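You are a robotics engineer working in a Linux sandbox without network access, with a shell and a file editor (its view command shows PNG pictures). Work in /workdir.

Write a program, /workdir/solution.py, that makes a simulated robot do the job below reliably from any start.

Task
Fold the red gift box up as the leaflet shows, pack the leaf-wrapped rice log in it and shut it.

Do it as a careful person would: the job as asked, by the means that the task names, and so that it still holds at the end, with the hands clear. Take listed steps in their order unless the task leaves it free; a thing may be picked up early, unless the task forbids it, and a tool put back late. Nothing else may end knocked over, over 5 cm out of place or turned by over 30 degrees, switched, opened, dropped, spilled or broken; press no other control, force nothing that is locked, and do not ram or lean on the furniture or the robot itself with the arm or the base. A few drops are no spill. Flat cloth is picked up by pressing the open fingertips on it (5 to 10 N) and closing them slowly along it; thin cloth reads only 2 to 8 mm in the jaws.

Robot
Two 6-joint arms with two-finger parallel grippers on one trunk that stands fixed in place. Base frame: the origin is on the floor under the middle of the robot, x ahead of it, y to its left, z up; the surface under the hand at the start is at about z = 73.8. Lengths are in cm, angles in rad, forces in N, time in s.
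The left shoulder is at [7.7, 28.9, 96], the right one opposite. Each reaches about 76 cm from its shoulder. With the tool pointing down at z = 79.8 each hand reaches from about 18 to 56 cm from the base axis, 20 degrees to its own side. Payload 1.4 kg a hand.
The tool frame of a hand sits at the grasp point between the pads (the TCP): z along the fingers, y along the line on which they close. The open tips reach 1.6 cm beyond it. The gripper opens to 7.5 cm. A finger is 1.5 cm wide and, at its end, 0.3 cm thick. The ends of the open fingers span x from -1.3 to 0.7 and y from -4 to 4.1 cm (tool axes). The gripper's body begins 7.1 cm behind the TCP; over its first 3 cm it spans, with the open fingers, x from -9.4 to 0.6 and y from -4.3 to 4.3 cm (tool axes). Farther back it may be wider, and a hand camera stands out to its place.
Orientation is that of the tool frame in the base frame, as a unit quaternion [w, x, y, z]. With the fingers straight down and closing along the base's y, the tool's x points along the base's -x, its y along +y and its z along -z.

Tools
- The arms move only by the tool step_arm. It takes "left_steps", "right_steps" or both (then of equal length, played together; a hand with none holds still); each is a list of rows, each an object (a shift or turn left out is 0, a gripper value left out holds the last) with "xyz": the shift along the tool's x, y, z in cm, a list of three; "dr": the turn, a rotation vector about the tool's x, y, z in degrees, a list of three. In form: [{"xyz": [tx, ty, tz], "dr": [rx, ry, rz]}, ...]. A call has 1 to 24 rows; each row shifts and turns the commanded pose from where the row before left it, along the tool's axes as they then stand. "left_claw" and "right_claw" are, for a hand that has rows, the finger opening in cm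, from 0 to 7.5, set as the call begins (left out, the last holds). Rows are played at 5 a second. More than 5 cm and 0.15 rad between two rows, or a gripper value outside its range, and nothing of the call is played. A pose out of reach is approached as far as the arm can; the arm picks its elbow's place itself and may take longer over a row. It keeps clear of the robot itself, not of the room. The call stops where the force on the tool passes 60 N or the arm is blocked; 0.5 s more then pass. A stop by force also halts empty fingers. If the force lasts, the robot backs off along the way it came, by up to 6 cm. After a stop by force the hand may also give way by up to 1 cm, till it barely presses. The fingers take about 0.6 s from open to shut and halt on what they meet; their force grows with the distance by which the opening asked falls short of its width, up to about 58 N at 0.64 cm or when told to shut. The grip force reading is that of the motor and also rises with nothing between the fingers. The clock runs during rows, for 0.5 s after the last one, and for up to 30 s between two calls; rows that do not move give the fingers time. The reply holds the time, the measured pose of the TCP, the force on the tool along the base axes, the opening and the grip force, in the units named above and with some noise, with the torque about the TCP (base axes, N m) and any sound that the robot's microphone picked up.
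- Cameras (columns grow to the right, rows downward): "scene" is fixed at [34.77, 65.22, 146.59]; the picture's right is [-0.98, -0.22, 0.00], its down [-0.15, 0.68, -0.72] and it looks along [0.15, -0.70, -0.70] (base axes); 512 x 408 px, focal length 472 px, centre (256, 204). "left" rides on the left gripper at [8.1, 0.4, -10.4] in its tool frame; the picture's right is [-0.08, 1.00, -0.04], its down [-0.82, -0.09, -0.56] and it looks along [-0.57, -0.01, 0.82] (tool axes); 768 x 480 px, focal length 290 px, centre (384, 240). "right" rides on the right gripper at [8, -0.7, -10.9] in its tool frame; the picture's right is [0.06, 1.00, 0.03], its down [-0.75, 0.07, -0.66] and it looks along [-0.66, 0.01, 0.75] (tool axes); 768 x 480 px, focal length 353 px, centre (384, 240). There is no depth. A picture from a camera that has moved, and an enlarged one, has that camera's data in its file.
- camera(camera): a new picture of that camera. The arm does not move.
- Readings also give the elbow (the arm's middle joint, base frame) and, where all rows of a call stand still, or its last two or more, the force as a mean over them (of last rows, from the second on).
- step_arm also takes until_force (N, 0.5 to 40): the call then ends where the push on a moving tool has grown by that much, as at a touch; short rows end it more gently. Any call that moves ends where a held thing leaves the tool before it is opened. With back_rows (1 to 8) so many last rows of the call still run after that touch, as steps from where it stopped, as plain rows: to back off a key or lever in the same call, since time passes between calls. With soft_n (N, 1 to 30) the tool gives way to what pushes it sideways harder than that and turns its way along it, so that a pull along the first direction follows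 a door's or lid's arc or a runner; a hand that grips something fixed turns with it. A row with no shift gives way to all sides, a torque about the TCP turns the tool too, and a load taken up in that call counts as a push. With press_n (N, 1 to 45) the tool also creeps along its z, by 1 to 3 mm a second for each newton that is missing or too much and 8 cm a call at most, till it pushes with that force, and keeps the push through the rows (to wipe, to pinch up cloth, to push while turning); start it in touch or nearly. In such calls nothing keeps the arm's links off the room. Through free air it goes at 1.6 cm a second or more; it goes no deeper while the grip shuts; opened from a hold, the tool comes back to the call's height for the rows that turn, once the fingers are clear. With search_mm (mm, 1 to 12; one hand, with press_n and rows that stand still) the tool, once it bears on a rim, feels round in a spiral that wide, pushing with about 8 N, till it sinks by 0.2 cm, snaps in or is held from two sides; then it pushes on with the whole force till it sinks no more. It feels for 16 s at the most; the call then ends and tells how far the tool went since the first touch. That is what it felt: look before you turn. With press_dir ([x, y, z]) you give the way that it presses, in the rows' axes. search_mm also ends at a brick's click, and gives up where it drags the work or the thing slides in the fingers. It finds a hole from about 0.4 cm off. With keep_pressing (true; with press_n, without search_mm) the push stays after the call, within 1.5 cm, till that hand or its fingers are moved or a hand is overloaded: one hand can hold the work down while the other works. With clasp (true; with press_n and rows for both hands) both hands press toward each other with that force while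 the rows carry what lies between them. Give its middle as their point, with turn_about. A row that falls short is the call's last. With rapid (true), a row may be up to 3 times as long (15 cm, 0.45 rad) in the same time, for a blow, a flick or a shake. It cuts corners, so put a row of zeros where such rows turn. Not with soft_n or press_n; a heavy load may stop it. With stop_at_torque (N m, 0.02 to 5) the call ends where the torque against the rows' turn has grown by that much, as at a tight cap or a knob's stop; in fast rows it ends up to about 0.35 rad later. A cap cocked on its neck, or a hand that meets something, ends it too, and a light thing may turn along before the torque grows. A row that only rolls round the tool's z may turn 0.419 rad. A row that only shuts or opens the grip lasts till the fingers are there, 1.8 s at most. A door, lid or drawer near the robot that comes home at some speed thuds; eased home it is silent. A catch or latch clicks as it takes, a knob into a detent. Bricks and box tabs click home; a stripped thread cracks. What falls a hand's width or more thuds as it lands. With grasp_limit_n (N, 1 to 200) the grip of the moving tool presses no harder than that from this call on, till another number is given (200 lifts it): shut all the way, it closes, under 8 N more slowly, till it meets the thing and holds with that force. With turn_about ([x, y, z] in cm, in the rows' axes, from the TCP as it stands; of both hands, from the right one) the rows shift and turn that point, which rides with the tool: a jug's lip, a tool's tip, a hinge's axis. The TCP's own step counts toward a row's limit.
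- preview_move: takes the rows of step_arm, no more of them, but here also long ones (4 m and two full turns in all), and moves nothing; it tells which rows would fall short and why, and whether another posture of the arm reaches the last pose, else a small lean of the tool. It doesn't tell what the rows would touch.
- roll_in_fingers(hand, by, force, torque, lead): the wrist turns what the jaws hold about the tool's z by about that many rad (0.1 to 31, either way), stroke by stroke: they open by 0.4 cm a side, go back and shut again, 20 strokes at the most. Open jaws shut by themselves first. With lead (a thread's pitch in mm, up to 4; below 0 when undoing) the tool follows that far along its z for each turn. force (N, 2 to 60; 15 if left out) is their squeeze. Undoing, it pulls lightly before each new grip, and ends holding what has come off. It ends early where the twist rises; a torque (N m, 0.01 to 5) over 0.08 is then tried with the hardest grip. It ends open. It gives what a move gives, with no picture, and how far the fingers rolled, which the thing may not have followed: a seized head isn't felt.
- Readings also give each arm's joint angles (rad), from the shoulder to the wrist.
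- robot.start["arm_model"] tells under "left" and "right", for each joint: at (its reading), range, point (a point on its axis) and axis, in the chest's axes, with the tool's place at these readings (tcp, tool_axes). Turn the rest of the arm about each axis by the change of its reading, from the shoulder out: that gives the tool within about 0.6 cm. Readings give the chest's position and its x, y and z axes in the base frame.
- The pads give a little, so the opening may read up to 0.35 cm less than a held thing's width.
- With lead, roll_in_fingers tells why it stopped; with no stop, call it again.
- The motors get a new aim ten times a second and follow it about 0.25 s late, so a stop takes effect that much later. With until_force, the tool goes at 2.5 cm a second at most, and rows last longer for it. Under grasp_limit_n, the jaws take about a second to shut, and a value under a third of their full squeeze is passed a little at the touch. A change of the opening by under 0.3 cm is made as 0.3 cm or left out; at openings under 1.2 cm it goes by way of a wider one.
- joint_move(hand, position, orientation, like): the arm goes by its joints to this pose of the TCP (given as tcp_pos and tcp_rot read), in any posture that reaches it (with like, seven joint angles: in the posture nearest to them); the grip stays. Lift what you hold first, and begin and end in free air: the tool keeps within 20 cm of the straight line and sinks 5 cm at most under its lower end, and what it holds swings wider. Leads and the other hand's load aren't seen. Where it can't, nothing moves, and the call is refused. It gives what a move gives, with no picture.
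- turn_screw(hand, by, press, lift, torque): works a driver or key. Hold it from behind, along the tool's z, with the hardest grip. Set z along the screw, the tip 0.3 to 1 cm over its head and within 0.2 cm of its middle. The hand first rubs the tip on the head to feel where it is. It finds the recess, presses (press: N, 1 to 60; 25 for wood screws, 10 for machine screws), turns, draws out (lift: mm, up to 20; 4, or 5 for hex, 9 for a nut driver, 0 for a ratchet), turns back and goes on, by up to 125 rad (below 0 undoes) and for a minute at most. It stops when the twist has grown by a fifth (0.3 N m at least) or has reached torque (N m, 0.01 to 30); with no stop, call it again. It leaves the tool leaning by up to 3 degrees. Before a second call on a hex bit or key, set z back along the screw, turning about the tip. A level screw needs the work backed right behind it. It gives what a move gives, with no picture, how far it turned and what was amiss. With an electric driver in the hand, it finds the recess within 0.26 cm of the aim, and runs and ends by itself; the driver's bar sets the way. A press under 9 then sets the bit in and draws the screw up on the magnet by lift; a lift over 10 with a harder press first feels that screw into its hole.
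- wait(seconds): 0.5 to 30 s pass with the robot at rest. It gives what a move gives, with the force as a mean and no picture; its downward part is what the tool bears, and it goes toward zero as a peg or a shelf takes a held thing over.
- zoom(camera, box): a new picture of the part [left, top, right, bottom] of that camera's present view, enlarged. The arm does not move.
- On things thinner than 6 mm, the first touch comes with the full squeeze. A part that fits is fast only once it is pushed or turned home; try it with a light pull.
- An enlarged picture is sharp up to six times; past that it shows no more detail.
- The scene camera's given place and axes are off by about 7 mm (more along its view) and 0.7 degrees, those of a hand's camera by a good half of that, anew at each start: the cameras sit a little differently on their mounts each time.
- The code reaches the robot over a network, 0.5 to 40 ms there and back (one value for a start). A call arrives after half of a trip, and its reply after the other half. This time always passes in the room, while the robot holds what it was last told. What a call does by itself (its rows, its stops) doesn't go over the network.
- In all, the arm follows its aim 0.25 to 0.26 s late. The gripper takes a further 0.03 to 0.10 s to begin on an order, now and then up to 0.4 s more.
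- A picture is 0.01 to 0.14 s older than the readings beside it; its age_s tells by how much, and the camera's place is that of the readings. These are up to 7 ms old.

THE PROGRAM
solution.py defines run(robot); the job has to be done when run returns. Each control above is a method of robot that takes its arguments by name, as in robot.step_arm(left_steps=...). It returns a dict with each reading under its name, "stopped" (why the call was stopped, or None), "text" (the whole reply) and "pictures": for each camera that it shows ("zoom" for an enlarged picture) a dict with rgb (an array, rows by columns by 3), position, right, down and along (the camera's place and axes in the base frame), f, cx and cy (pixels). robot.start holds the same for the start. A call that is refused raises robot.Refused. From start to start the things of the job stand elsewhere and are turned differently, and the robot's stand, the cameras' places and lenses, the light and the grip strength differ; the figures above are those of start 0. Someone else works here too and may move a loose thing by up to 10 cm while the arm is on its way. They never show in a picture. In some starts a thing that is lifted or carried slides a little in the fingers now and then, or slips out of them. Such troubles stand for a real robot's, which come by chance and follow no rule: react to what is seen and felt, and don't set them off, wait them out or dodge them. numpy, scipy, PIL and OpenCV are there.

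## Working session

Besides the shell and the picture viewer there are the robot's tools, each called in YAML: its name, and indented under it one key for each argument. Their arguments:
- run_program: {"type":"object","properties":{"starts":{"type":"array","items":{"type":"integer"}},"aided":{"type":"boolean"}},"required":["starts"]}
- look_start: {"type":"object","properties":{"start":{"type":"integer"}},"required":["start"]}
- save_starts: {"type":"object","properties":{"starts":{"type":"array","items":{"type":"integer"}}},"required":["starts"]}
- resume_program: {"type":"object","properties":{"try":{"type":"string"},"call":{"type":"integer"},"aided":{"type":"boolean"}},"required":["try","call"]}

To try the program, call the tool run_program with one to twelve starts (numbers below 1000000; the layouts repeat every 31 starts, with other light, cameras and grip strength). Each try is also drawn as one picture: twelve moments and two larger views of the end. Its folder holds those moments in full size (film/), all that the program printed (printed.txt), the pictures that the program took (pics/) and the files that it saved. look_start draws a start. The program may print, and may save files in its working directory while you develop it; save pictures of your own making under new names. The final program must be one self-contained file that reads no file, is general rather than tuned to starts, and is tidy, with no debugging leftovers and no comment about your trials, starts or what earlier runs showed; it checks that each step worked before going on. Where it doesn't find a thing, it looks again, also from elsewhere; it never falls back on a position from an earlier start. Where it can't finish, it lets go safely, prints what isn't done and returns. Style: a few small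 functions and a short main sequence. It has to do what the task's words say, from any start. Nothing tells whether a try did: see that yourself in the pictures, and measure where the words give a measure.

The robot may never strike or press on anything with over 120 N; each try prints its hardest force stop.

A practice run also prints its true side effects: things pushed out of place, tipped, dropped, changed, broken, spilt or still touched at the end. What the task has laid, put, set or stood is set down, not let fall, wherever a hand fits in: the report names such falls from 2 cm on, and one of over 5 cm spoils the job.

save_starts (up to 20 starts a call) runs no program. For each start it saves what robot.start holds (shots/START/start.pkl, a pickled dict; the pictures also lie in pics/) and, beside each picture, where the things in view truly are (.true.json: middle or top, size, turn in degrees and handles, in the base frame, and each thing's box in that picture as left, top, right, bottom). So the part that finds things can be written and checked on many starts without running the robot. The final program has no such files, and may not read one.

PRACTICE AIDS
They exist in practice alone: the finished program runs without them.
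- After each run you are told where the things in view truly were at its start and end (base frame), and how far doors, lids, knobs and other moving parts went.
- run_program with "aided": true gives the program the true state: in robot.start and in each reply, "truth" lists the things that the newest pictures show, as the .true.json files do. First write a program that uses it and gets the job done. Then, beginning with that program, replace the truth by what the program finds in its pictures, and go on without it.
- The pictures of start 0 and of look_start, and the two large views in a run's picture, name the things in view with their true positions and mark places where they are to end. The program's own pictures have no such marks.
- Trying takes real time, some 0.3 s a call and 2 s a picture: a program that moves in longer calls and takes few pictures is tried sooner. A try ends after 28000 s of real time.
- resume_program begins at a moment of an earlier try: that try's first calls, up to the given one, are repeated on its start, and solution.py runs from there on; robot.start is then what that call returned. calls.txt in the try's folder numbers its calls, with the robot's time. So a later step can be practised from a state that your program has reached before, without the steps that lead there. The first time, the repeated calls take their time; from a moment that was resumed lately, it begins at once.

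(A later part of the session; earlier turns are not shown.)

resume_program:
  try: "051_start0"
  call: 359
  aided: true

```text
start 0: the program ran to its end; ended at 627 s after 33 calls; force stops 0; side effects: none; picture: runs/052_start0/film.png
truly, at the start (base frame, cm): red gift box middle [42.1, 5.6, 73.9], turned -86.0 degrees; leaf-wrapped rice log middle [56.2, -11.8, 76.0], turned -72.0 degrees; red gift box inside top [42.5, 5.6, 74.0], turned -86.0 degrees; red gift box left front ear middle [33.7, 16.1, 73.9], turned to -0.0 degrees (shut 90.0, open 0.0); red gift box front wall middle [34.2, 5.1, 73.9], turned to -0.0 degrees (shut 90.0, open 0.0); red gift box right inner wall middle [43.2, -12.4, 73.9], turned to -0.0 degrees (shut 90.0, open 0.0); red gift box right wall top middle [43.1, -9.4, 73.9], turned to -0.0 degrees (shut 90.0, open 0.0); red gift box left outer wall middle [41.4, 17.5, 73.9], turned to -0.0 degrees (shut 90.0, open 0.0); red gift box right front ear middle [35.1, -5.9, 73.9], turned to -0.0 degrees (shut 90.0, open 0.0); red gift box left wall top middle [41.2, 20.6, 73.9], turned to -0.0 degrees (shut 90.0, open 0.0); red gift box right outer wall middle [42.9, -6.3, 73.9], turned to -0.0 degrees (shut 90.0, open 0.0); red gift box left inner wall middle [41.0, 23.6, 73.9], turned to -0.0 degrees (shut 90.0, open 0.0); red gift box left back ear middle [49.2, 17.1, 73.9], turned to -0.0 degrees (shut 90.0, open 0.0); red gift box back wall middle [50.1, 6.1, 73.9], turned to -0.0 degrees (shut 90.0, open 0.0); red gift box right back ear middle [50.6, -5.0, 73.9], turned to -0.0 degrees (shut 90.0, open 0.0); filter chamber middle [44.2, -40.7, 76.5], turned -90.0 degrees
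truly, at the end (base frame, cm): red gift box middle [41.8, 4.7, 73.9], turned -89.0 degrees; leaf-wrapped rice log middle [61.8, -18.7, 76.0], turned -51.0 degrees; red gift box inside top [42.2, 4.7, 74.0], turned -89.0 degrees; red gift box left wall top middle [41.6, 13.5, 79.6], turned to 85.0 degrees (shut 90.0, open 0.0); red gift box left front ear middle [38.6, 13.4, 76.7], turned to 89.4 degrees (shut 90.0, open 0.0); red gift box left outer wall middle [41.6, 13.8, 76.7], turned to 89.5 degrees (shut 90.0, open 0.0); red gift box left inner wall middle [41.6, 13.2, 76.8], turned to 94.2 degrees (shut 90.0, open 0.0); red gift box left lid wing middle [49.2, 15.2, 84.0], turned to -0.5 degrees (shut 90.0, open 0.0); red gift box right inner wall middle [42.3, -13.3, 74.6], turned to 15.0 degrees (shut 90.0, open 0.0); glass with sweet milk middle [31.6, -50.5, 78.0], turned -86.0 degrees; red gift box left back ear middle [44.5, 13.6, 76.6], turned to 89.4 degrees (shut 90.0, open 0.0); filter chamber middle [44.2, -40.7, 76.5], turned -90.0 degrees; red gift box right wall top middle [42.2, -10.4, 73.9], turned to -0.2 degrees (shut 90.0, open 0.0); red gift box front wall middle [36.6, 4.5, 76.7], turned to 86.7 degrees (shut 90.0, open 0.0); red gift box right front ear middle [39.0, -4.4, 76.7], turned to 85.7 degrees (shut 90.0, open 0.0); red gift box right outer wall middle [42.1, -7.3, 73.9], turned to 0.5 degrees (shut 90.0, open 0.0)
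truly, parts that move: red gift box left front ear turns from 90 (shut) to 0 (open) degrees: -0 at the start, -0 to 91.6 on the way, 89.4 at the end; red gift box front wall turns from 90 (shut) to 0 (open) degrees: -0 at the start, -0 to 86.7 on the way, 86.7 at the end; red gift box right inner wall turns from 90 (shut) to 0 (open) degrees: -0 at the start, -0 to 15 on the way, 15 at the end; red gift box right wall top turns from 90 (shut) to 0 (open) degrees: -0 at the start, -0.2 to -0 on the way, -0.2 at the end; red gift box left outer wall turns from 90 (shut) to 0 (open) degrees: -0 at the start, -0 to 90.5 on the way, 89.5 at the end; red gift box right front ear turns from 90 (shut) to 0 (open) degrees: -0 at the start, -0 to 85.7 on the way, 85.7 at the end; red gift box left wall top turns from 90 (shut) to 0 (open) degrees: -0 at the start, -0.6 to 103 on the way, 85 at the end; red gift box right outer wall turns from 90 (shut) to 0 (open) degrees: -0 at the start, -0 to 0.5 on the way, 0.5 at the end
#362 up tip [41.3  20.38  6.86] aim [41.18 20.22  7.2 ] F [ 2.  1. -1.] box [41.7, 4.7, 74.1] 2 t2 F=87 B=92 lid=-28? tuck=13? eFL=92 eFR=86 eBL=92 eBR=89 oL=30 tL=8 iL=23 iR=15
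#370 (4.2, 5.8) tip [41.44 11.01  5.24] aim [41.35 10.65  5.17] F [-8.  5.  2.] box [41.6, 4.7, 73.9] 2 t0 F=87? B=90 lid=-28? tuck=13? eFL=92 eFR=86 eBL=92 eBR=90 oL=90 tL=64 iL=32 iR=15
#372 (4.6, 4.2) tip [41.5  11.07  4.15] aim [41.34 10.87  4.03] F [-4.  3.  2.] box [41.6, 4.7, 73.9] 2 t0 F=87 B=90? lid=-28? tuck=13? eFL=92 eFR=86 eBL=92 eBR=90 oL=90 tL=87 iL=31 iR=15
#374 (5.5, 2.5) tip [41.56 11.19  2.64] aim [41.34 11.33  2.43] F [-1.  1.  2.] box [41.6, 4.7, 73.9] 2 t0 F=87 B=90 lid=-28? tuck=13? eFL=91 eFR=86 eBL=92 eBR=90 oL=90 tL=103 iL=35 iR=15
#376 (6.4, 1.2) tip [41.69 11.45  1.6 ] aim [41.33 11.78  1.2 ] F [ 1. -1.  2.] box [41.7, 4.7, 73.9] 2 t0 F=87 B=90 lid=-28? tuck=13? eFL=90 eFR=86 eBL=92 eBR=89 oL=90 tL=103 iL=50 iR=15
#378 (7.4, 1.5) tip [41.76 11.96  1.6 ] aim [41.32 12.23  1.5 ] F [ 2. -1.  1.] box [41.7, 4.5, 73.9] 2 t0 F=87 B=90 lid=-28? tuck=13? eFL=90 eFR=86 eBL=90 eBR=89 oL=89 tL=96 iL=69 iR=15
#380 shut 0.58 tip [41.65 12.48  1.64] aim [41.31 12.78  1.6 ] F [ 3. -2.  1.] box [41.6, 4.5, 73.9] 2 t0 F=87 B=90 lid=-28? tuck=13? eFL=90 eFR=86 eBL=90 eBR=89 oL=90 tL=74 iL=106 iR=15
#382 slide 0.65 tip [41.46 12.46  1.25] aim [37.82 14.27 -1.46] F [ 1. -1. 13.] box [41.6, 4.5, 73.9] 2 t0 F=87 B=89 lid=-28? tuck=13? eFL=89 eFR=86 eBL=89 eBR=89 oL=90 tL=85 iL=95 iR=15
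#384 open 7.44 tip [41.02 12.6   1.5 ] aim [41.32 12.46  2.17] F [ 0. -1. -1.] box [41.6, 4.5, 73.9] 2 t0 F=87 B=89 lid=-28? tuck=13? eFL=89 eFR=86 eBL=89 eBR=89 oL=90 tL=85 iL=94 iR=15
   !! call 387 None ["right hand out of reach, approached as far as the arm can: row 1 (row 1: the arm can't take that pose from this posture; short by 0.0 cm and 0.07 rad)"]
#392 [41.97  3.94] 1.9 box [41.8, 4.7, 73.9] 1 t0 F=87 B=89? lid=-28? tuck=13? eFL=89 eFR=86 eBL=89 eBR=75? oL=90 tL=85 iL=94 iR=15
SAVED s call 392
```

```bash
cd /workdir
cat dev/d_things.py dev/main_to_B.txt
```

```text
# ------------------------------------------------------ the log and the table

LOG_RADIUS, LOG_CORE = 2.25, 4.0


def yellowness(colours):
    return (colours[..., 1] - colours[..., 2]) / (colours[..., 1] + colours[..., 2] + 20)


def find_log(view):
    """The log's place (x, y, heading of its axis in rad) and the share of it that shows, or None."""
    colours, cells = table_map(view, LOG_RADIUS)
    red, yellow = redness(colours), yellowness(colours)
    near = (abs(cells[..., 0] - 52) < 33) & (abs(cells[..., 1]) < 42)
    coloured = near & (red + yellow > 0.14)
    if coloured.sum() < 200:
        return None
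    green = near & (red < min(np.percentile(red[coloured], 35) - 0.06, 0.07)) & (yellow > 0.13)
    green = cv2.morphologyEx(green.astype(np.uint8), cv2.MORPH_CLOSE, np.ones((5, 5), np.uint8))
    count, labels = cv2.connectedComponents(cv2.morphologyEx(green, cv2.MORPH_OPEN, np.ones((3, 3), np.uint8)))
    blobs = [labels == i for i in range(1, count) if 40 < (labels == i).sum() < 700]
    if not blobs:
        return None
    blob = max(blobs, key=lambda b: np.nansum(yellow[b] - 2 * red[b]))
    middle = cells[blob].mean(0)
    around = np.linalg.norm(cells - middle, axis=-1) < 12
    rays, evidence = unit(cells[around] - view.p), np.where(blob, 1.0, -1.0 * coloured)[around]

    def cover(place):
        core = laid(place, [(u, 0, LOG_RADIUS) for u in np.linspace(-LOG_CORE, LOG_CORE, 9)]) - view.p
        gap = np.sqrt(abs((core ** 2).sum(1) - (rays @ core.T) ** 2).min(1))
        return np.clip(LOG_RADIUS + 0.5 - gap, 0, 1)

    first = max((vec(*middle[:2], turn) for turn in np.arange(0, np.pi, 0.15)), key=lambda p: cover(p) @ evidence)
    place = minimize(lambda p: -cover(p) @ evidence, first, method="Nelder-Mead",
                     options={"initial_simplex": first + np.eye(4, 3) * [1, 1, 0.15], "xatol": 0.01}).x
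    return place, cover(place) @ (evidence > 0) / cover(place).sum()


def bare_table(view, box):
    """Which cells of the table's map show bare table top."""
    colours = table_map(view, cell=1.0)[0]
    points, outward = outline_samples()
    rim = view.colours(view.project(laid(box.place, points + 1.5 * outward)))
    hue, rim = (np.stack([redness(c), yellowness(c)], -1) for c in (colours, rim))
    return (abs(hue - np.median(rim[rim.sum(1) > 0.12], axis=0)) < [0.04, 0.075]).all(-1)


def find_room(views, box, log):
    """Where on the table to fold the box (x, y), and where the log is out of the way meanwhile."""
    cells = table_map(views[0], cell=1.0)[1]
    free = sum(cv2.morphologyEx(bare_table(view, box).astype(np.uint8), cv2.MORPH_OPEN, np.ones((3, 3))) * weight
               for view, weight in zip(views, [3] + [1] * len(views))) >= 3
    free = free.astype(np.uint8)
    for points in (box.edges(), laid(log, mirrored([(-8, 4), (8, 4)]) @ np.eye(2, 3))):
        cv2.fillConvexPoly(free, cv2.convexHull(np.round((points - cells[0, 0])[:, 1::-1]).astype(np.int32)), 1)
    free = cv2.morphologyEx(free, cv2.MORPH_CLOSE, np.ones((3, 3)))
    y = np.arange(-25, 30)

    def step_at(line):
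        rows = np.round(line[0] + line[1] * y - cells[0, 0, 0]).astype(int) + np.arange(-5, 5)[:, None]
        return (free[rows, y - int(cells[0, 0, 1])].mean(1) * np.sign(np.arange(-5, 5) + 0.5)).sum()

    edge, slope = max(itertools.product(range(14, 42), np.arange(-0.4, 0.41, 0.04)), key=step_at)
    centre = vec(np.clip(edge + 18, 39, 45), 3)
    clearance = cv2.distanceTransform(free, cv2.DIST_L2, 5)
    spots = [vec(*centre + (far * heading(way))[:2], np.radians(way + 90)) for far in (29, 31) for way in range(-60, -34, 5)]
    return centre, max(spots, key=lambda s: min(clearance[tuple((s[:2] - cells[0, 0, :2]).astype(int))], 9)
                       - 0.1 * np.linalg.norm(s[:2] - centre - [19, -22])), (edge, slope, free)
@guarded
def run(robot):
    rig=Rig(Spy(robot)); box=Box(calibrate(rig)); say(rig,'cal '+pl(box))
    centre,spot,(edge,slope,free)=find_room([rig.overview()]+[s[0] for a in rig.arms for s in a.sightings],box,spot_log(rig)); print(centre,spot,edge,slope)
    cv2.imwrite('free.png',free[::-1,::-1]*255)
    for a in rig.arms: a.sightings=[]
    save(rig,'cal',box=box,centre=centre,spot=spot)
    put_log_aside(rig,spot); say(rig,'aside')
    box=bring_blank(rig,box,vec(*centre,np.radians(95)))
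    save(rig,'b',box=box,centre=centre)
```

```bash
cd /workdir && ls && wc -l dev/*.py && cat dev/a_core.py
```

```text
__pycache__
dev
mk.sh
pics
runs
shots
solution.py
start0
tools
   265 dev/a_core.py
  1150 dev/all.py
   211 dev/b_flat.py
   164 dev/c_box.py
    70 dev/d_things.py
    81 dev/dbg.py
   186 dev/e_moves.py
   173 dev/f_fold.py
  2300 total
import itertools

import cv2
import numpy as np
from scipy.ndimage import map_coordinates
from scipy.optimize import least_squares, minimize
from scipy.spatial.distance import cdist
from scipy.spatial.transform import Rotation

TABLE_GUESS = 73.8
UP = np.array([0.0, 0.0, 1.0])
TIP = np.array([0.0, 0.0, 1.6])
JOINTS = [0, 1, 3, 4, 5, 6]
SAG = np.radians([0, 0.08, 0.06, 0.6, 0.7, 0.3])
STIFFNESS = np.array([80, 80, 80, 10, 10, 10])


class Trouble(Exception):
    """A step did not work."""


# ---------------------------------------------------------------- geometry

def vec(*parts):
    return np.array(parts, float)


def unit(v):
    v = np.asarray(v, float)
    return v / (np.linalg.norm(v, axis=-1, keepdims=True) + 1e-12)


def rot(v):
    return cv2.Rodrigues(np.asarray(v, float))[0]


def rotvec(R):
    return Rotation.from_matrix(R).as_rotvec()


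def heading(deg):
    return vec(np.cos(np.radians(deg)), np.sin(np.radians(deg)), 0)


def attitude(camera, lean=0.0, toward=0.0, slant=0.0):
    """Tool axes: fingers down with the camera side at heading `camera`, the wrist swung to that side
    by `slant`, and then all swung by `lean` so that the fingers point toward heading `toward` (degrees)."""
    x = heading(camera)
    return (rot(np.cross(-UP, heading(toward)) * np.radians(lean)) @ rot(np.cross(UP, x) * np.radians(slant))
            @ np.c_[x, np.cross(-UP, x), -UP])


class View:
    """A picture with the place and axes of its camera."""

    def __init__(self, picture):
        self.rgb = picture["rgb"]
        self.smooth = cv2.GaussianBlur(self.rgb.astype(np.float32), (0, 0), 0.7)
        self.f = picture["f"]
        self.centre = vec(picture["cx"], picture["cy"]) - 0.5
        self.p = np.array(picture["position"], float)
        self.R = Rotation.from_matrix(np.c_[picture["right"], picture["down"], picture["along"]]).as_matrix()

    def project(self, points, pose=None):
        p, R = pose or (self.p, self.R)
        d = (points - p) @ R
        return self.centre + self.f * d[..., :2] / np.maximum(d[..., 2:], 0.5)

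    def ray(self, pixel):
        d = (np.asarray(pixel, float) - self.centre) / self.f
        return np.concatenate([d, np.ones(d.shape[:-1] + (1,))], -1) @ self.R.T

    def colours(self, pixels):
        at = [pixels[..., 1], pixels[..., 0]]
        return np.stack([map_coordinates(self.smooth[..., c], at, order=1, cval=np.nan) for c in range(3)], -1)


# -------------------------------------------------------------------- arms

class Arm:
    """One arm. `chain` is what the motors read; `tip` is where the fingertips
    truly are, in a frame that has the table top at z = 0."""

    def __init__(self, start, name):
        model, chest = start["arm_model"][name], np.array(start["chest position"])
        self.name, self.side = name, 1 if name == "left" else -1
        self.zero = np.array(model["at"])[JOINTS]
        self.limits = np.array(model["range"])[JOINTS]
        self.points = np.array(model["point"])[JOINTS] + chest
        self.axes = unit(np.array(model["axis"])[JOINTS])
        self.tool = np.array(model["tcp"]) + chest, Rotation.from_matrix(np.array(model["tool_axes"]).T).as_matrix()
        eye = View(start["pictures"][name])
        self.mount = self.tool[1].T @ (eye.p - self.tool[0]), self.tool[1].T @ eye.R
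        self.errors = np.zeros(15)
        self.sightings = []
        self.q = self.aim = self.zero

    def chain(self, q):
        R, t, points, axes = np.eye(3), np.zeros(3), [], []
        for axis, point, turn in zip(self.axes, self.points, q - self.zero):
            points.append(R @ point + t)
            axes.append(R @ axis)
            R = R @ rot(axis * turn)
            t = points[-1] - R @ point
        return R @ self.tool[0] + t, R @ self.tool[1], np.array(points), np.array(axes)

    def inverse(self, p, R, q):
        weight = vec(1, 1, 1, 20, 20, 20)
        for _ in range(60):
            at, axes_now, points, axes = self.chain(q)
            miss = np.r_[p - at, cv2.Rodrigues(R @ axes_now.T)[0].ravel()] * weight
            if np.linalg.norm(miss) < 0.003:
                break
            J = np.c_[np.cross(axes, at - points), axes].T * weight[:, None]
            step = np.linalg.solve(J.T @ J + np.eye(6), J.T @ miss)
            q = np.clip(q + step / max(1, abs(step).max() / 0.4), *self.limits.T)
        return q, np.linalg.norm(miss)

    def sag(self, q):
        p, R, points, axes = self.chain(q)
        places = np.array([points[0], points[1:3].mean(0), points[2:4].mean(0), 0.2 * points[3] + 0.8 * points[4],
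                           points[5] - 3.5 * R[:, 2], p + R @ [-4, 0, -9]])
        weights = vec(0, 14.4, 9.6, 4.6, 3.9, 6.9)
        levers = np.array([weights[j:] @ (places[j:] - points[j]) for j in range(6)]) / 100
        return SAG * (axes * np.cross(levers, -UP)).sum(1)

    def tip(self, q=None, errors=None, sag=None):
        q = self.q if q is None else q
        errors = self.errors if errors is None else errors
        p, R = self.chain(q + errors[:6] + (self.sag(q) if sag is None else sag))[:2]
        return p + errors[6:9] - TABLE_GUESS * UP + R @ TIP, R

    def eye_in_tool(self, errors):
        return self.mount[0] + errors[9:12] - TIP, rot(errors[12:]) @ self.mount[1]

    def eye(self, q, errors=None, sag=None):
        errors = self.errors if errors is None else errors
        (p, R), (at, axes) = self.tip(q, errors, sag), self.eye_in_tool(errors)
        return p + R @ at, R @ axes

    def reach(self, p, R, seed=None, margin=0.02):
        """Motor angles that put the fingertips at a pose, or None."""
        seed = self.zero if seed is None else seed
        limits, self.limits = self.limits, self.limits + self.errors[:6, None]
        q, miss = self.inverse(p - R @ TIP + TABLE_GUESS * UP - self.errors[6:9], R, seed + self.errors[:6])
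        self.limits = limits
        q = q - self.errors[:6]
        q = q - self.sag(q)
        inside = min((q - limits[:, 0]).min(), (limits[:, 1] - q).min())
        return q if miss < 0.05 and inside > margin and q[2] > 0.45 else None

    def swing(self, start, end):
        """Motor angles along the straight way of the joints."""
        count = 1
        while True:
            track = np.linspace(start, end, count + 1)
            poses = [self.chain(step)[:2] for step in track]
            size = max(max(np.linalg.norm(a[0] - b[0]) / 4.0, np.linalg.norm(rotvec(a[1].T @ b[1])) / 0.14)
                       for a, b in zip(poses, poses[1:]))
            if size <= 1:
                return list(track[1:])
            count = int(count * size) + 1

    def bulk(self, q):
        """Balls (centre and radius) that enclose the hand and the forearm."""
        p, R, points, _ = self.chain(q + self.errors[:6])
        half = self.opening / 2
        hand = np.array([(x, side * (half + y), z, r) for side in (1, -1) for x, y, z, r in (
            (0, 0, 0.8, 0.9), (-1, 0, -1.4, 1.7), (-2.3, 0.3, -4.2, 2.6))]
            + [(-4.4, 0, -9, 5.6), (-4.4, 0, -15, 5), (8.5, 0, -11, 3.3), (3, 0, -13, 2.5)])
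        balls = np.r_[np.c_[p + hand[:, :3] @ R.T, hand[:, 3]], np.c_[np.r_[np.linspace(*points[2:4], 5), points[4:5]], [5] * 6]]
        return balls + np.r_[self.errors[6:9] - TABLE_GUESS * UP, 0]

    def pressing(self, p, R, force, point=None):
        """The pose to aim at so that the soft arm, held back at (p, R), pushes with a force at a point."""
        q = self.reach(p, R, self.aim, 0.0)
        if q is None:
            return p, R
        tcp, axes_now, points, axes = self.chain(q)
        levers = tcp + axes_now @ TIP + (0 if point is None else point - p) - points
        return self.tip(q + (axes * np.cross(levers / 100, force)).sum(1) / STIFFNESS)


class Rig:
    """Both arms and the cameras."""

    def __init__(self, robot):
        self.robot = robot
        self.arms = self.left, self.right = [Arm(robot.start, name) for name in ("left", "right")]
        self.scene = View(robot.start["pictures"]["scene"])
        self.scene.p = self.scene.p - TABLE_GUESS * UP
        self.things = {}
        self.note(robot.start)

    def note(self, reply):
        self.reply = reply
        for arm in self.arms:
            w, x, y, z = reply[arm.name + "_tcp_rot"]
            arm.q = arm.inverse(np.array(reply[arm.name + "_tcp_pos"]), Rotation.from_quat([x, y, z, w]).as_matrix(),
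                                np.array(reply[arm.name + "_joint angles"])[JOINTS])[0]
            arm.force = np.array(reply[arm.name + "_contact_force"])
            arm.opening = reply[arm.name + "_grip_width"]

    def play(self, tracks, claws=None, **options):
        """Run each arm through its list of motor angles, one row each."""
        count = max(len(track) for track in tracks.values())
        for first in range(0, count, 24):
            call = dict(options)
            for arm, track in tracks.items():
                rows = call[arm.name + "_steps"] = []
                for i in range(first, min(first + 24, count)):
                    p, R = arm.chain(arm.aim)[:2]
                    arm.aim = track[min(i, len(track) - 1)]
                    to, axes = arm.chain(arm.aim)[:2]
                    rows.append({"xyz": (R.T @ (to - p)).tolist(), "dr": np.degrees(rotvec(R.T @ axes)).tolist()})
                if (claws or {}).get(arm) is not None:
                    call[arm.name + "_claw"] = float(claws[arm])
            self.note(self.robot.step_arm(**call))
            if self.reply["stopped"] or "out of reach" in self.reply["text"]:
                for arm in tracks:
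                    arm.aim = arm.q
                return False
        return True

    def track(self, arm, poses, pace=2.5):
        """Motor angles along straight lines through fingertip poses."""
        q, track = arm.aim, []
        p, R = arm.tip(q)
        for to, axes in poses:
            axes = R if axes is None else axes
            turn = rotvec(axes @ R.T)
            count = int(max(np.linalg.norm(to - p) / pace, np.linalg.norm(turn) / 0.13)) + 1
            for share in np.arange(1, count + 1) / count:
                q = arm.reach(p + (to - p) * share, rot(turn * share) @ R, q, margin=0.0)
                if q is None:
                    raise Trouble(f"the {arm.name} hand cannot reach {np.round(to, 1)}")
                track.append(q)
            p, R = to, axes
        return track

    def move(self, arm, poses, pace=2.5, claw=None, rest=0, **options):
        track = self.track(arm, poses, pace)
        return self.play({arm: track + track[-1:] * rest}, {arm: claw}, **options)

    def grip(self, arm, claw, rows=1, **options):
        return self.play({arm: [arm.aim] * rows}, {arm: claw}, **options)

    def look(self, arm):
        view = View(self.robot.camera(camera=arm.name)["pictures"][arm.name])
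        R = view.R @ arm.mount[1].T
        view.q = arm.inverse(view.p - R @ arm.mount[0], R, arm.q)[0]
        view.p, view.R = arm.eye(view.q)
        return view

    def overview(self, points=None):
        """The scene camera's picture, enlarged round the given points."""
        if points is None:
            view = View(self.robot.camera(camera="scene")["pictures"]["scene"])
        else:
            pixels, size = self.scene.project(points), self.scene.rgb.shape[1::-1]
            box = np.r_[np.clip(pixels.min(0) - 8, 0, np.subtract(size, 40)), np.clip(pixels.max(0) + 8, 40, size)]
            view = View(self.robot.zoom(camera="scene", box=[int(b) for b in box])["pictures"]["zoom"])
        view.p, view.R = self.scene.p, self.scene.R
        return view
```

```bash
cd /workdir && cat dev/c_box.py && cat dev/dbg.py
```

```text
# ------------------------------------------------------- the box as it folds

def mirrored(half):
    return half + [(u, -v) for u, v in half[::-1]]


def lay_out_panels():
    """Each panel's parent, a point of its crease, the way it extends from there, and its corners."""
    panels = {
        "base": (None, (0, 0), (1, 0), mirrored([(-5.09, 9.075), (5.09, 9.075)])),
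        "front": ("base", (-5.09, 0), (-1, 0), mirrored(OUTLINE[1:4] + [(-5.09, 8.85)])),
        "back": ("base", (5.09, 0), (1, 0), mirrored([(5.09, 8.85), (10.8, 8.85)])),
        "lid": ("back", (10.8, 0), (1, 0), mirrored([(10.8, 8.27), (20.76, 8.27)])),
        "tuck": ("lid", (20.76, 0), (1, 0), mirrored(OUTLINE[29:35]))}
    ear = [(5.33, 8.85), (5.33, 13.3), (5.7, 13.52), (9.05, 13.52), (10.5, 11.05), (10.66, 8.85)]
    for side, sign in (("left", 1), ("right", -1)):
        for name, parent, crease, corners in (
                ("front ear", "front", 8.85, [(-u, v) for u, v in ear[::-1]]),
                ("back ear", "back", 8.85, ear),
                ("outer", "base", 9.075, [(-5.2, 9.075), (-5.2, 14.78), (5.2, 14.78), (5.2, 9.075)]),
                ("top", side + " outer", 14.78, [(-4.9, 14.78), (-4.9, 15.27), (4.9, 15.27), (4.9, 14.78)]),
                ("inner", side + " top", 15.27, [(-4.88, 15.27), (-4.6, 20.8), (4.6, 20.8), (4.88, 15.27)]),
                ("wing", "lid", 8.27, [(11.03, 8.27), (11.14, 9.05)] + OUTLINE[21:28])):
            panels[f"{side} {name}"] = parent, (0, sign * crease), (0, sign), [(u, sign * v) for u, v in corners[::sign]]
    return {name: (parent, vec(*point, 0), vec(*way, 0), np.c_[corners, np.zeros(len(corners))])
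            for name, (parent, point, way, corners) in panels.items()}


PANELS = lay_out_panels()
NAMES = list(PANELS)


def lay_out_edges():
    """Points along all cuts and creases: place, outward direction, panel, and the crease it lies on (or -1)."""
    rows = []
    for index, (name, (_, _, _, corners)) in enumerate(PANELS.items()):
        for a, b in zip(corners, np.roll(corners, -1, 0)):
            creases = [i for i, (other, (parent, point, way, _)) in enumerate(PANELS.items())
                       if parent and name in (other, parent) and abs((a - point) @ way) + abs((b - point) @ way) < 0.02]
            count = int(np.linalg.norm(b - a) / 0.6)
            if index not in creases:
                rows += [(a + (b - a) * (i + 0.5) / count, np.cross(UP, unit(b - a)), index, max(creases, default=-1))
                         for i in range(count)]
    return [np.array(column) for column in zip(*rows)]


EDGE_POINTS, EDGE_OUTWARD, EDGE_PANEL, EDGE_CREASE = lay_out_edges()


class Box:
    """Where the box stands (x, y, heading of its lid side in rad) and how far each crease is bent (degrees)."""

    def __init__(self, place, angles=None):
        self.place, self.angles = np.array(place, float), dict(angles or dict.fromkeys(PANELS, 0.0))

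    @property
    def heading(self):
        return np.degrees(self.place[2])

    def at(self, u, v, z=0.0):
        return laid(self.place, (u, v, z))

    def hand(self, camera, lean=0.0, toward=0.0, slant=0.0):
        return attitude(camera + self.heading, lean, toward + self.heading, slant)

    def slope(self, name):
        """A flap's bend, with that of the narrow strip it hangs from."""
        return self.angles[name] + (self.angles[PANELS[name][0]] if name.endswith("inner") else 0)

    def changed(self, shift=0.0, bends=()):
        box = Box(self.place + shift, self.angles)
        for name, bend in bends:
            box.angles[name] += bend
        return box

    def frames(self):
        """Axes and origin that carry each panel from the flat blank to where it is now."""
        axes, origins = [rot(UP * self.place[2])], [self.at(0, 0, CARD / 2)]
        for name in NAMES[1:]:
            parent, point, way, _ = PANELS[name]
            R, origin = axes[NAMES.index(parent)], origins[NAMES.index(parent)]
            axes.append(R @ rot(vec(way[1], -way[0], 0) * np.radians(self.angles[name])))
            origins.append(origin + (R - axes[-1]) @ point)
        return np.array(axes), np.array(origins)

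    def edges(self):
        axes, origins = self.frames()
        return np.einsum("nij,nj->ni", axes[EDGE_PANEL], EDGE_POINTS) + origins[EDGE_PANEL]

    def hidden(self, points, eye):
        """Which of the points lie behind a panel."""
        hidden = np.zeros(len(points), bool)
        for (_, _, _, corners), R, origin in zip(PANELS.values(), *self.frames()):
            a, b = (points - origin) @ R, (eye - origin) @ R
            hit = (a + (b - a) * (a[:, 2:] / (a[:, 2:] - b[2] + 1e-9)))[:, None] - corners
            sides = np.roll(corners, -1, 0) - corners
            within = (sides[:, 0] * hit[..., 1] < sides[:, 1] * hit[..., 0])[:, np.linalg.norm(sides, axis=1) > 1.6]
            hidden |= (a[:, 2] * np.sign(b[2]) < -0.05) & within.all(1) & (np.linalg.norm(hit, axis=2).min(1) < 11)
        return hidden

    def outline(self, view):
        """The edges that a camera sees: their indices, pixels, and outward normals in the picture."""
        axes, points = self.frames()[0][EDGE_PANEL], self.edges()
        outward, face = np.einsum("nij,nj->ni", axes, EDGE_OUTWARD), axes[:, :, 2]
        pixels = view.project(points)
        along, out, thick = (view.project(points + step) - pixels
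                             for step in (0.6 * np.cross(face, outward), 0.1 * outward, 0.4 * CARD * face))
        normals = unit(along)[:, ::-1] * [-1, 1]
        normals *= np.sign((normals * out).sum(1))[:, None]
        pixels += normals * (abs((normals * thick).sum(1)) * (EDGE_CREASE < 0))[:, None]
        bent = np.array([abs(self.angles[name]) > 25 for name in NAMES] + [True])[EDGE_CREASE]
        inside = ((pixels > 4) & (pixels < np.array(view.rgb.shape[1::-1]) - 4)).all(1)
        seen = np.flatnonzero(bent & inside & (np.linalg.norm(along, axis=1) > 1.5) & ~self.hidden(points, view.p))
        return seen, pixels[seen], normals[seen]


def contrast(view, pixels, normals, span):
    """How strongly red card ends at each offset across the given edges."""
    steps = np.arange(-span - 2.5, span + 2.6, 0.5)
    colours = view.colours(pixels[:, None] + normals[:, None] * steps[:, None])
    tone = np.log(colours + 25)
    change = np.linalg.norm(tone[:, 3:-7] - tone[:, 7:-3], axis=2) + 1.5 * (redness(colours[:, 3:-7]) - redness(colours[:, 7:-3]))
    return steps[5:-5], np.nan_to_num(change) * (redness(colours[:, :-10]) > 0.24) * (redness(colours[:, 10:]) > 0.04)


def match(box, views, span=1.5):
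    """How well the pictures bear out each edge point, summed over the pictures; 0 is no evidence."""
    total = np.zeros(len(EDGE_POINTS))
    for view in views:
        seen, pixels, normals = box.outline(view)
        total[seen] += np.minimum(contrast(view, pixels, normals, span)[1].max(1) / 0.15, 1) - 0.4
    return total


def fit_box(box, views, names, ranges):
    """The box moved, and the named creases bent, onto the edges in the pictures."""
    spread = np.r_[2, 2, 0.1, [10] * len(names), ([0.04] * 3 + [0.002] * 3) * len(views)]
    x, poses = np.zeros(len(spread)), [(view.p, view.R) for view in views]

    def state(x):
        slips = x[3 + len(names):].reshape(-1, 6)
        return box.changed(x[:3], zip(names, x[3:])), [(p + s[:3], rot(s[3:]) @ R) for (p, R), s in zip(poses, slips)]

    for span in ranges:
        found, now = [], state(x)[0]
        for view in views:
            seen, pixels, normals = now.outline(view)
            steps, change = contrast(view, pixels, normals, span)
            keep = change.max(1) > 0.07
            offsets = steps[(np.sqrt(np.maximum(change, 0)) * (1 - 0.3 * abs(steps) / span)).argmax(1)]
            found.append((seen[keep], (view.project(now.edges()[seen]) + normals * offsets[:, None])[keep], normals[keep]))

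        def misses(x):
            moved, eyes = state(x)
            points = moved.edges()
            gaps = np.concatenate([((view.project(points[seen], eye) - pixels) * normals).sum(1)
                                   for view, eye, (seen, pixels, normals) in zip(views, eyes, found)])
            return np.r_[np.sign(gaps) * np.sqrt(np.log1p((gaps / max(0.8, span / 5)) ** 2)), x / spread]

        x = least_squares(misses, x, x_scale=spread, max_nfev=8).x
        for view, eye in zip(views, state(x)[1]):
            view.p, view.R = eye
    return state(x)[0]

import pickle, os, time, copy
np.set_printoptions(precision=2, suppress=True, linewidth=220)
SHORT={'front wall':'F','back wall':'B','lid':'lid','tuck flap':'tuck','left front ear':'eFL','right front ear':'eFR','left back ear':'eBL','right back ear':'eBR','left outer wall':'oL','left wall top':'tL','left inner wall':'iL','right outer wall':'oR','right wall top':'tR','right inner wall':'iR','left lid wing':'wL','right lid wing':'wR'}
class Spy:
    def __init__(s,robot,n=0):
        s.r=robot; s.start=robot.start; s.Refused=robot.Refused; s.T={}; s.n=n; s.take(robot.start)
    def take(s,r):
        s.fresh={t['name'] for t in r.get('truth') or []}
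        for t in r.get('truth') or []: s.T[t['name']]=t
    def __getattr__(s,k):
        def f(**a):
            r=getattr(s.r,k)(**a); s.n+=1; s.take(r)
            if k in('step_arm','wait'):
                extra=[l for l in r['text'].split('\n') if not l.startswith(('time:','left_','right_','chest','left joints allow','right joints allow'))]
                if extra or r['stopped']: print('   !! call',s.n,r['stopped'],extra)
            return r
        return f
    def state(s):
        b=s.T.get('red gift box')
        if not b: return ''
        return 'box %s %d t%d '%(b['centre'],(b['yaw']+90+180)%360-180,b['tilt'])+' '.join('%s=%d%s'%(v,round(s.T['red gift box '+k]['now']),'' if 'red gift box '+k in s.fresh else '?') for k,v in SHORT.items() if 'red gift box '+k in s.T and abs(s.T['red gift box '+k]['now'])>=1.5)
def say(rig,tag,arm=None):
    s=rig.robot
    print('#%d %s'%(s.n,tag),*(['tip',arm.tip()[0],'aim',arm.tip(arm.aim)[0],'F',arm.force.round(0)] if arm else []),s.state())
import sys, types
_m=sys.modules['_sol']=types.ModuleType('_sol')
for _n,_c in list(globals().items()):
    if isinstance(_c,type) and _c.__module__==__name__: _c.__module__='_sol'; setattr(_m,_n,_c)
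def save(rig,tag,**kw):
    r=rig.robot; rig.robot=None
    pickle.dump((rig,r.n,r.T,kw),open('%s.pkl'%tag,'wb')); rig.robot=r
    print('SAVED',tag,'call',r.n)
def restore(robot,path):
    rig,n,T,kw=pickle.load(open('/workdir/runs/'+path+'.pkl','rb'))
    rig.things={'box':np.c_[kw['box'].edges(),np.zeros(len(EDGE_POINTS))]}
    if robot is not None:
        rig.robot=Spy(robot,n); T.update(rig.robot.T); rig.robot.T=T
    return rig,kw
def peek(rig,p,r=8):
    return rig.overview(np.array(p)+np.array(list(itertools.product((-r,r),(-r,r),(0,r*0.7)))))
def draw(box,views,name=None,size=420):
    tiles=[]
    for v in views:
        seen,px,n=box.outline(v); allp=v.project(box.edges())
        lo=np.clip(allp.min(0)-10,0,None).astype(int); hi=np.minimum(allp.max(0)+10,v.rgb.shape[1::-1]).astype(int)
        s=size/max(hi-lo); im=cv2.resize(v.rgb[lo[1]:hi[1],lo[0]:hi[0]],None,fx=s,fy=s,interpolation=cv2.INTER_CUBIC)
        c=contrast(v,px,n,1.5)[1].max(1)
        for p,k in zip(px,c): cv2.circle(im,tuple(int(a) for a in((p-lo+0.5)*s)),1,(0,255,0) if k>0.07 else (0,0,255),-1)
        tiles.append(np.pad(im,((0,max(0,size+1-im.shape[0])),(0,0),(0,0))))
    im=np.hstack(tiles)
    if name: cv2.imwrite(name+'.png',im[...,::-1])
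    return im
def pl(box): return '%s %.1f '%(box.place[:2],box.heading)+' '.join('%s=%.1f'%(k,a) for k,a in box.angles.items() if abs(a)>0.05)
def guarded(f):
    def run(robot):
        try: f(robot)
        except Trouble as e:
            import traceback; print('TROUBLE',e,[(x.name,x.lineno) for x in traceback.extract_tb(e.__traceback__)][1:])
    return run
def shot(rig,box,tag,arm=None,c=(5,0),r=16):
    peek(rig,box.at(*c),r); say(rig,tag,arm)
TRUE={n:'red gift box '+(n.replace('wing','lid wing').replace('top','wall top')+(' wall' if n.split()[-1] in('front','back','outer','inner') else ' flap' if n=='tuck' else '')) for n in NAMES[1:]}
def tsurvey(rig,box,names=(),tag=None):
    """pictures + truth; keeps a sample for offline work"""
    s=rig.robot; n0=s.n; stand_by(rig); V=[]; fresh=set()
    for f in (lambda:rig.look(rig.left),lambda:rig.look(rig.right),lambda:rig.overview(np.r_[box.edges(),Box(box.place).edges(),[box.at(5,0,21)]])):
        V.append(f()); fresh|=s.fresh
    b=s.T['red gift box']; tp=vec(*b['centre'][:2],np.radians(b['yaw']+90))
    if not hasattr(rig,'off'): rig.off=vec(0.22,-0.85,0.005) if abs(rig.scene.p[1])>40 else vec(0,0,0)
    true=Box(tp+rig.off,{n:(s.T[TRUE[n]]['now'] if n!='base' and TRUE[n] in s.T else 0.0) for n in NAMES})
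    pickle.dump(([(v.rgb,v.f,v.centre,v.p,v.R) for v in V],box.place,box.angles,true.place,true.angles,[n for n in NAMES[1:] if TRUE[n] in fresh],list(names)),open('sv%d.pkl'%s.n,'wb'))
    new=fit_box(true,V,[],(8,5,3)); rig.off=rig.off+0.5*(new.place-true.place)
    say(rig,'%s %.1f'%(new.place[:2],new.heading))
    if tag: draw(new,V,tag)
    rig.things['box']=np.c_[new.edges(),np.zeros(len(EDGE_POINTS))]
    return new
def expect(rig,box,**a):
    b=box.changed(); b.angles.update({k.replace('_',' '):v for k,v in a.items()}); rig.things['box']=np.c_[b.edges(),np.ones(len(EDGE_POINTS))]
def own(rig,arm,tag,cam=None):
    rig.look(cam or arm); say(rig,tag,arm)
```

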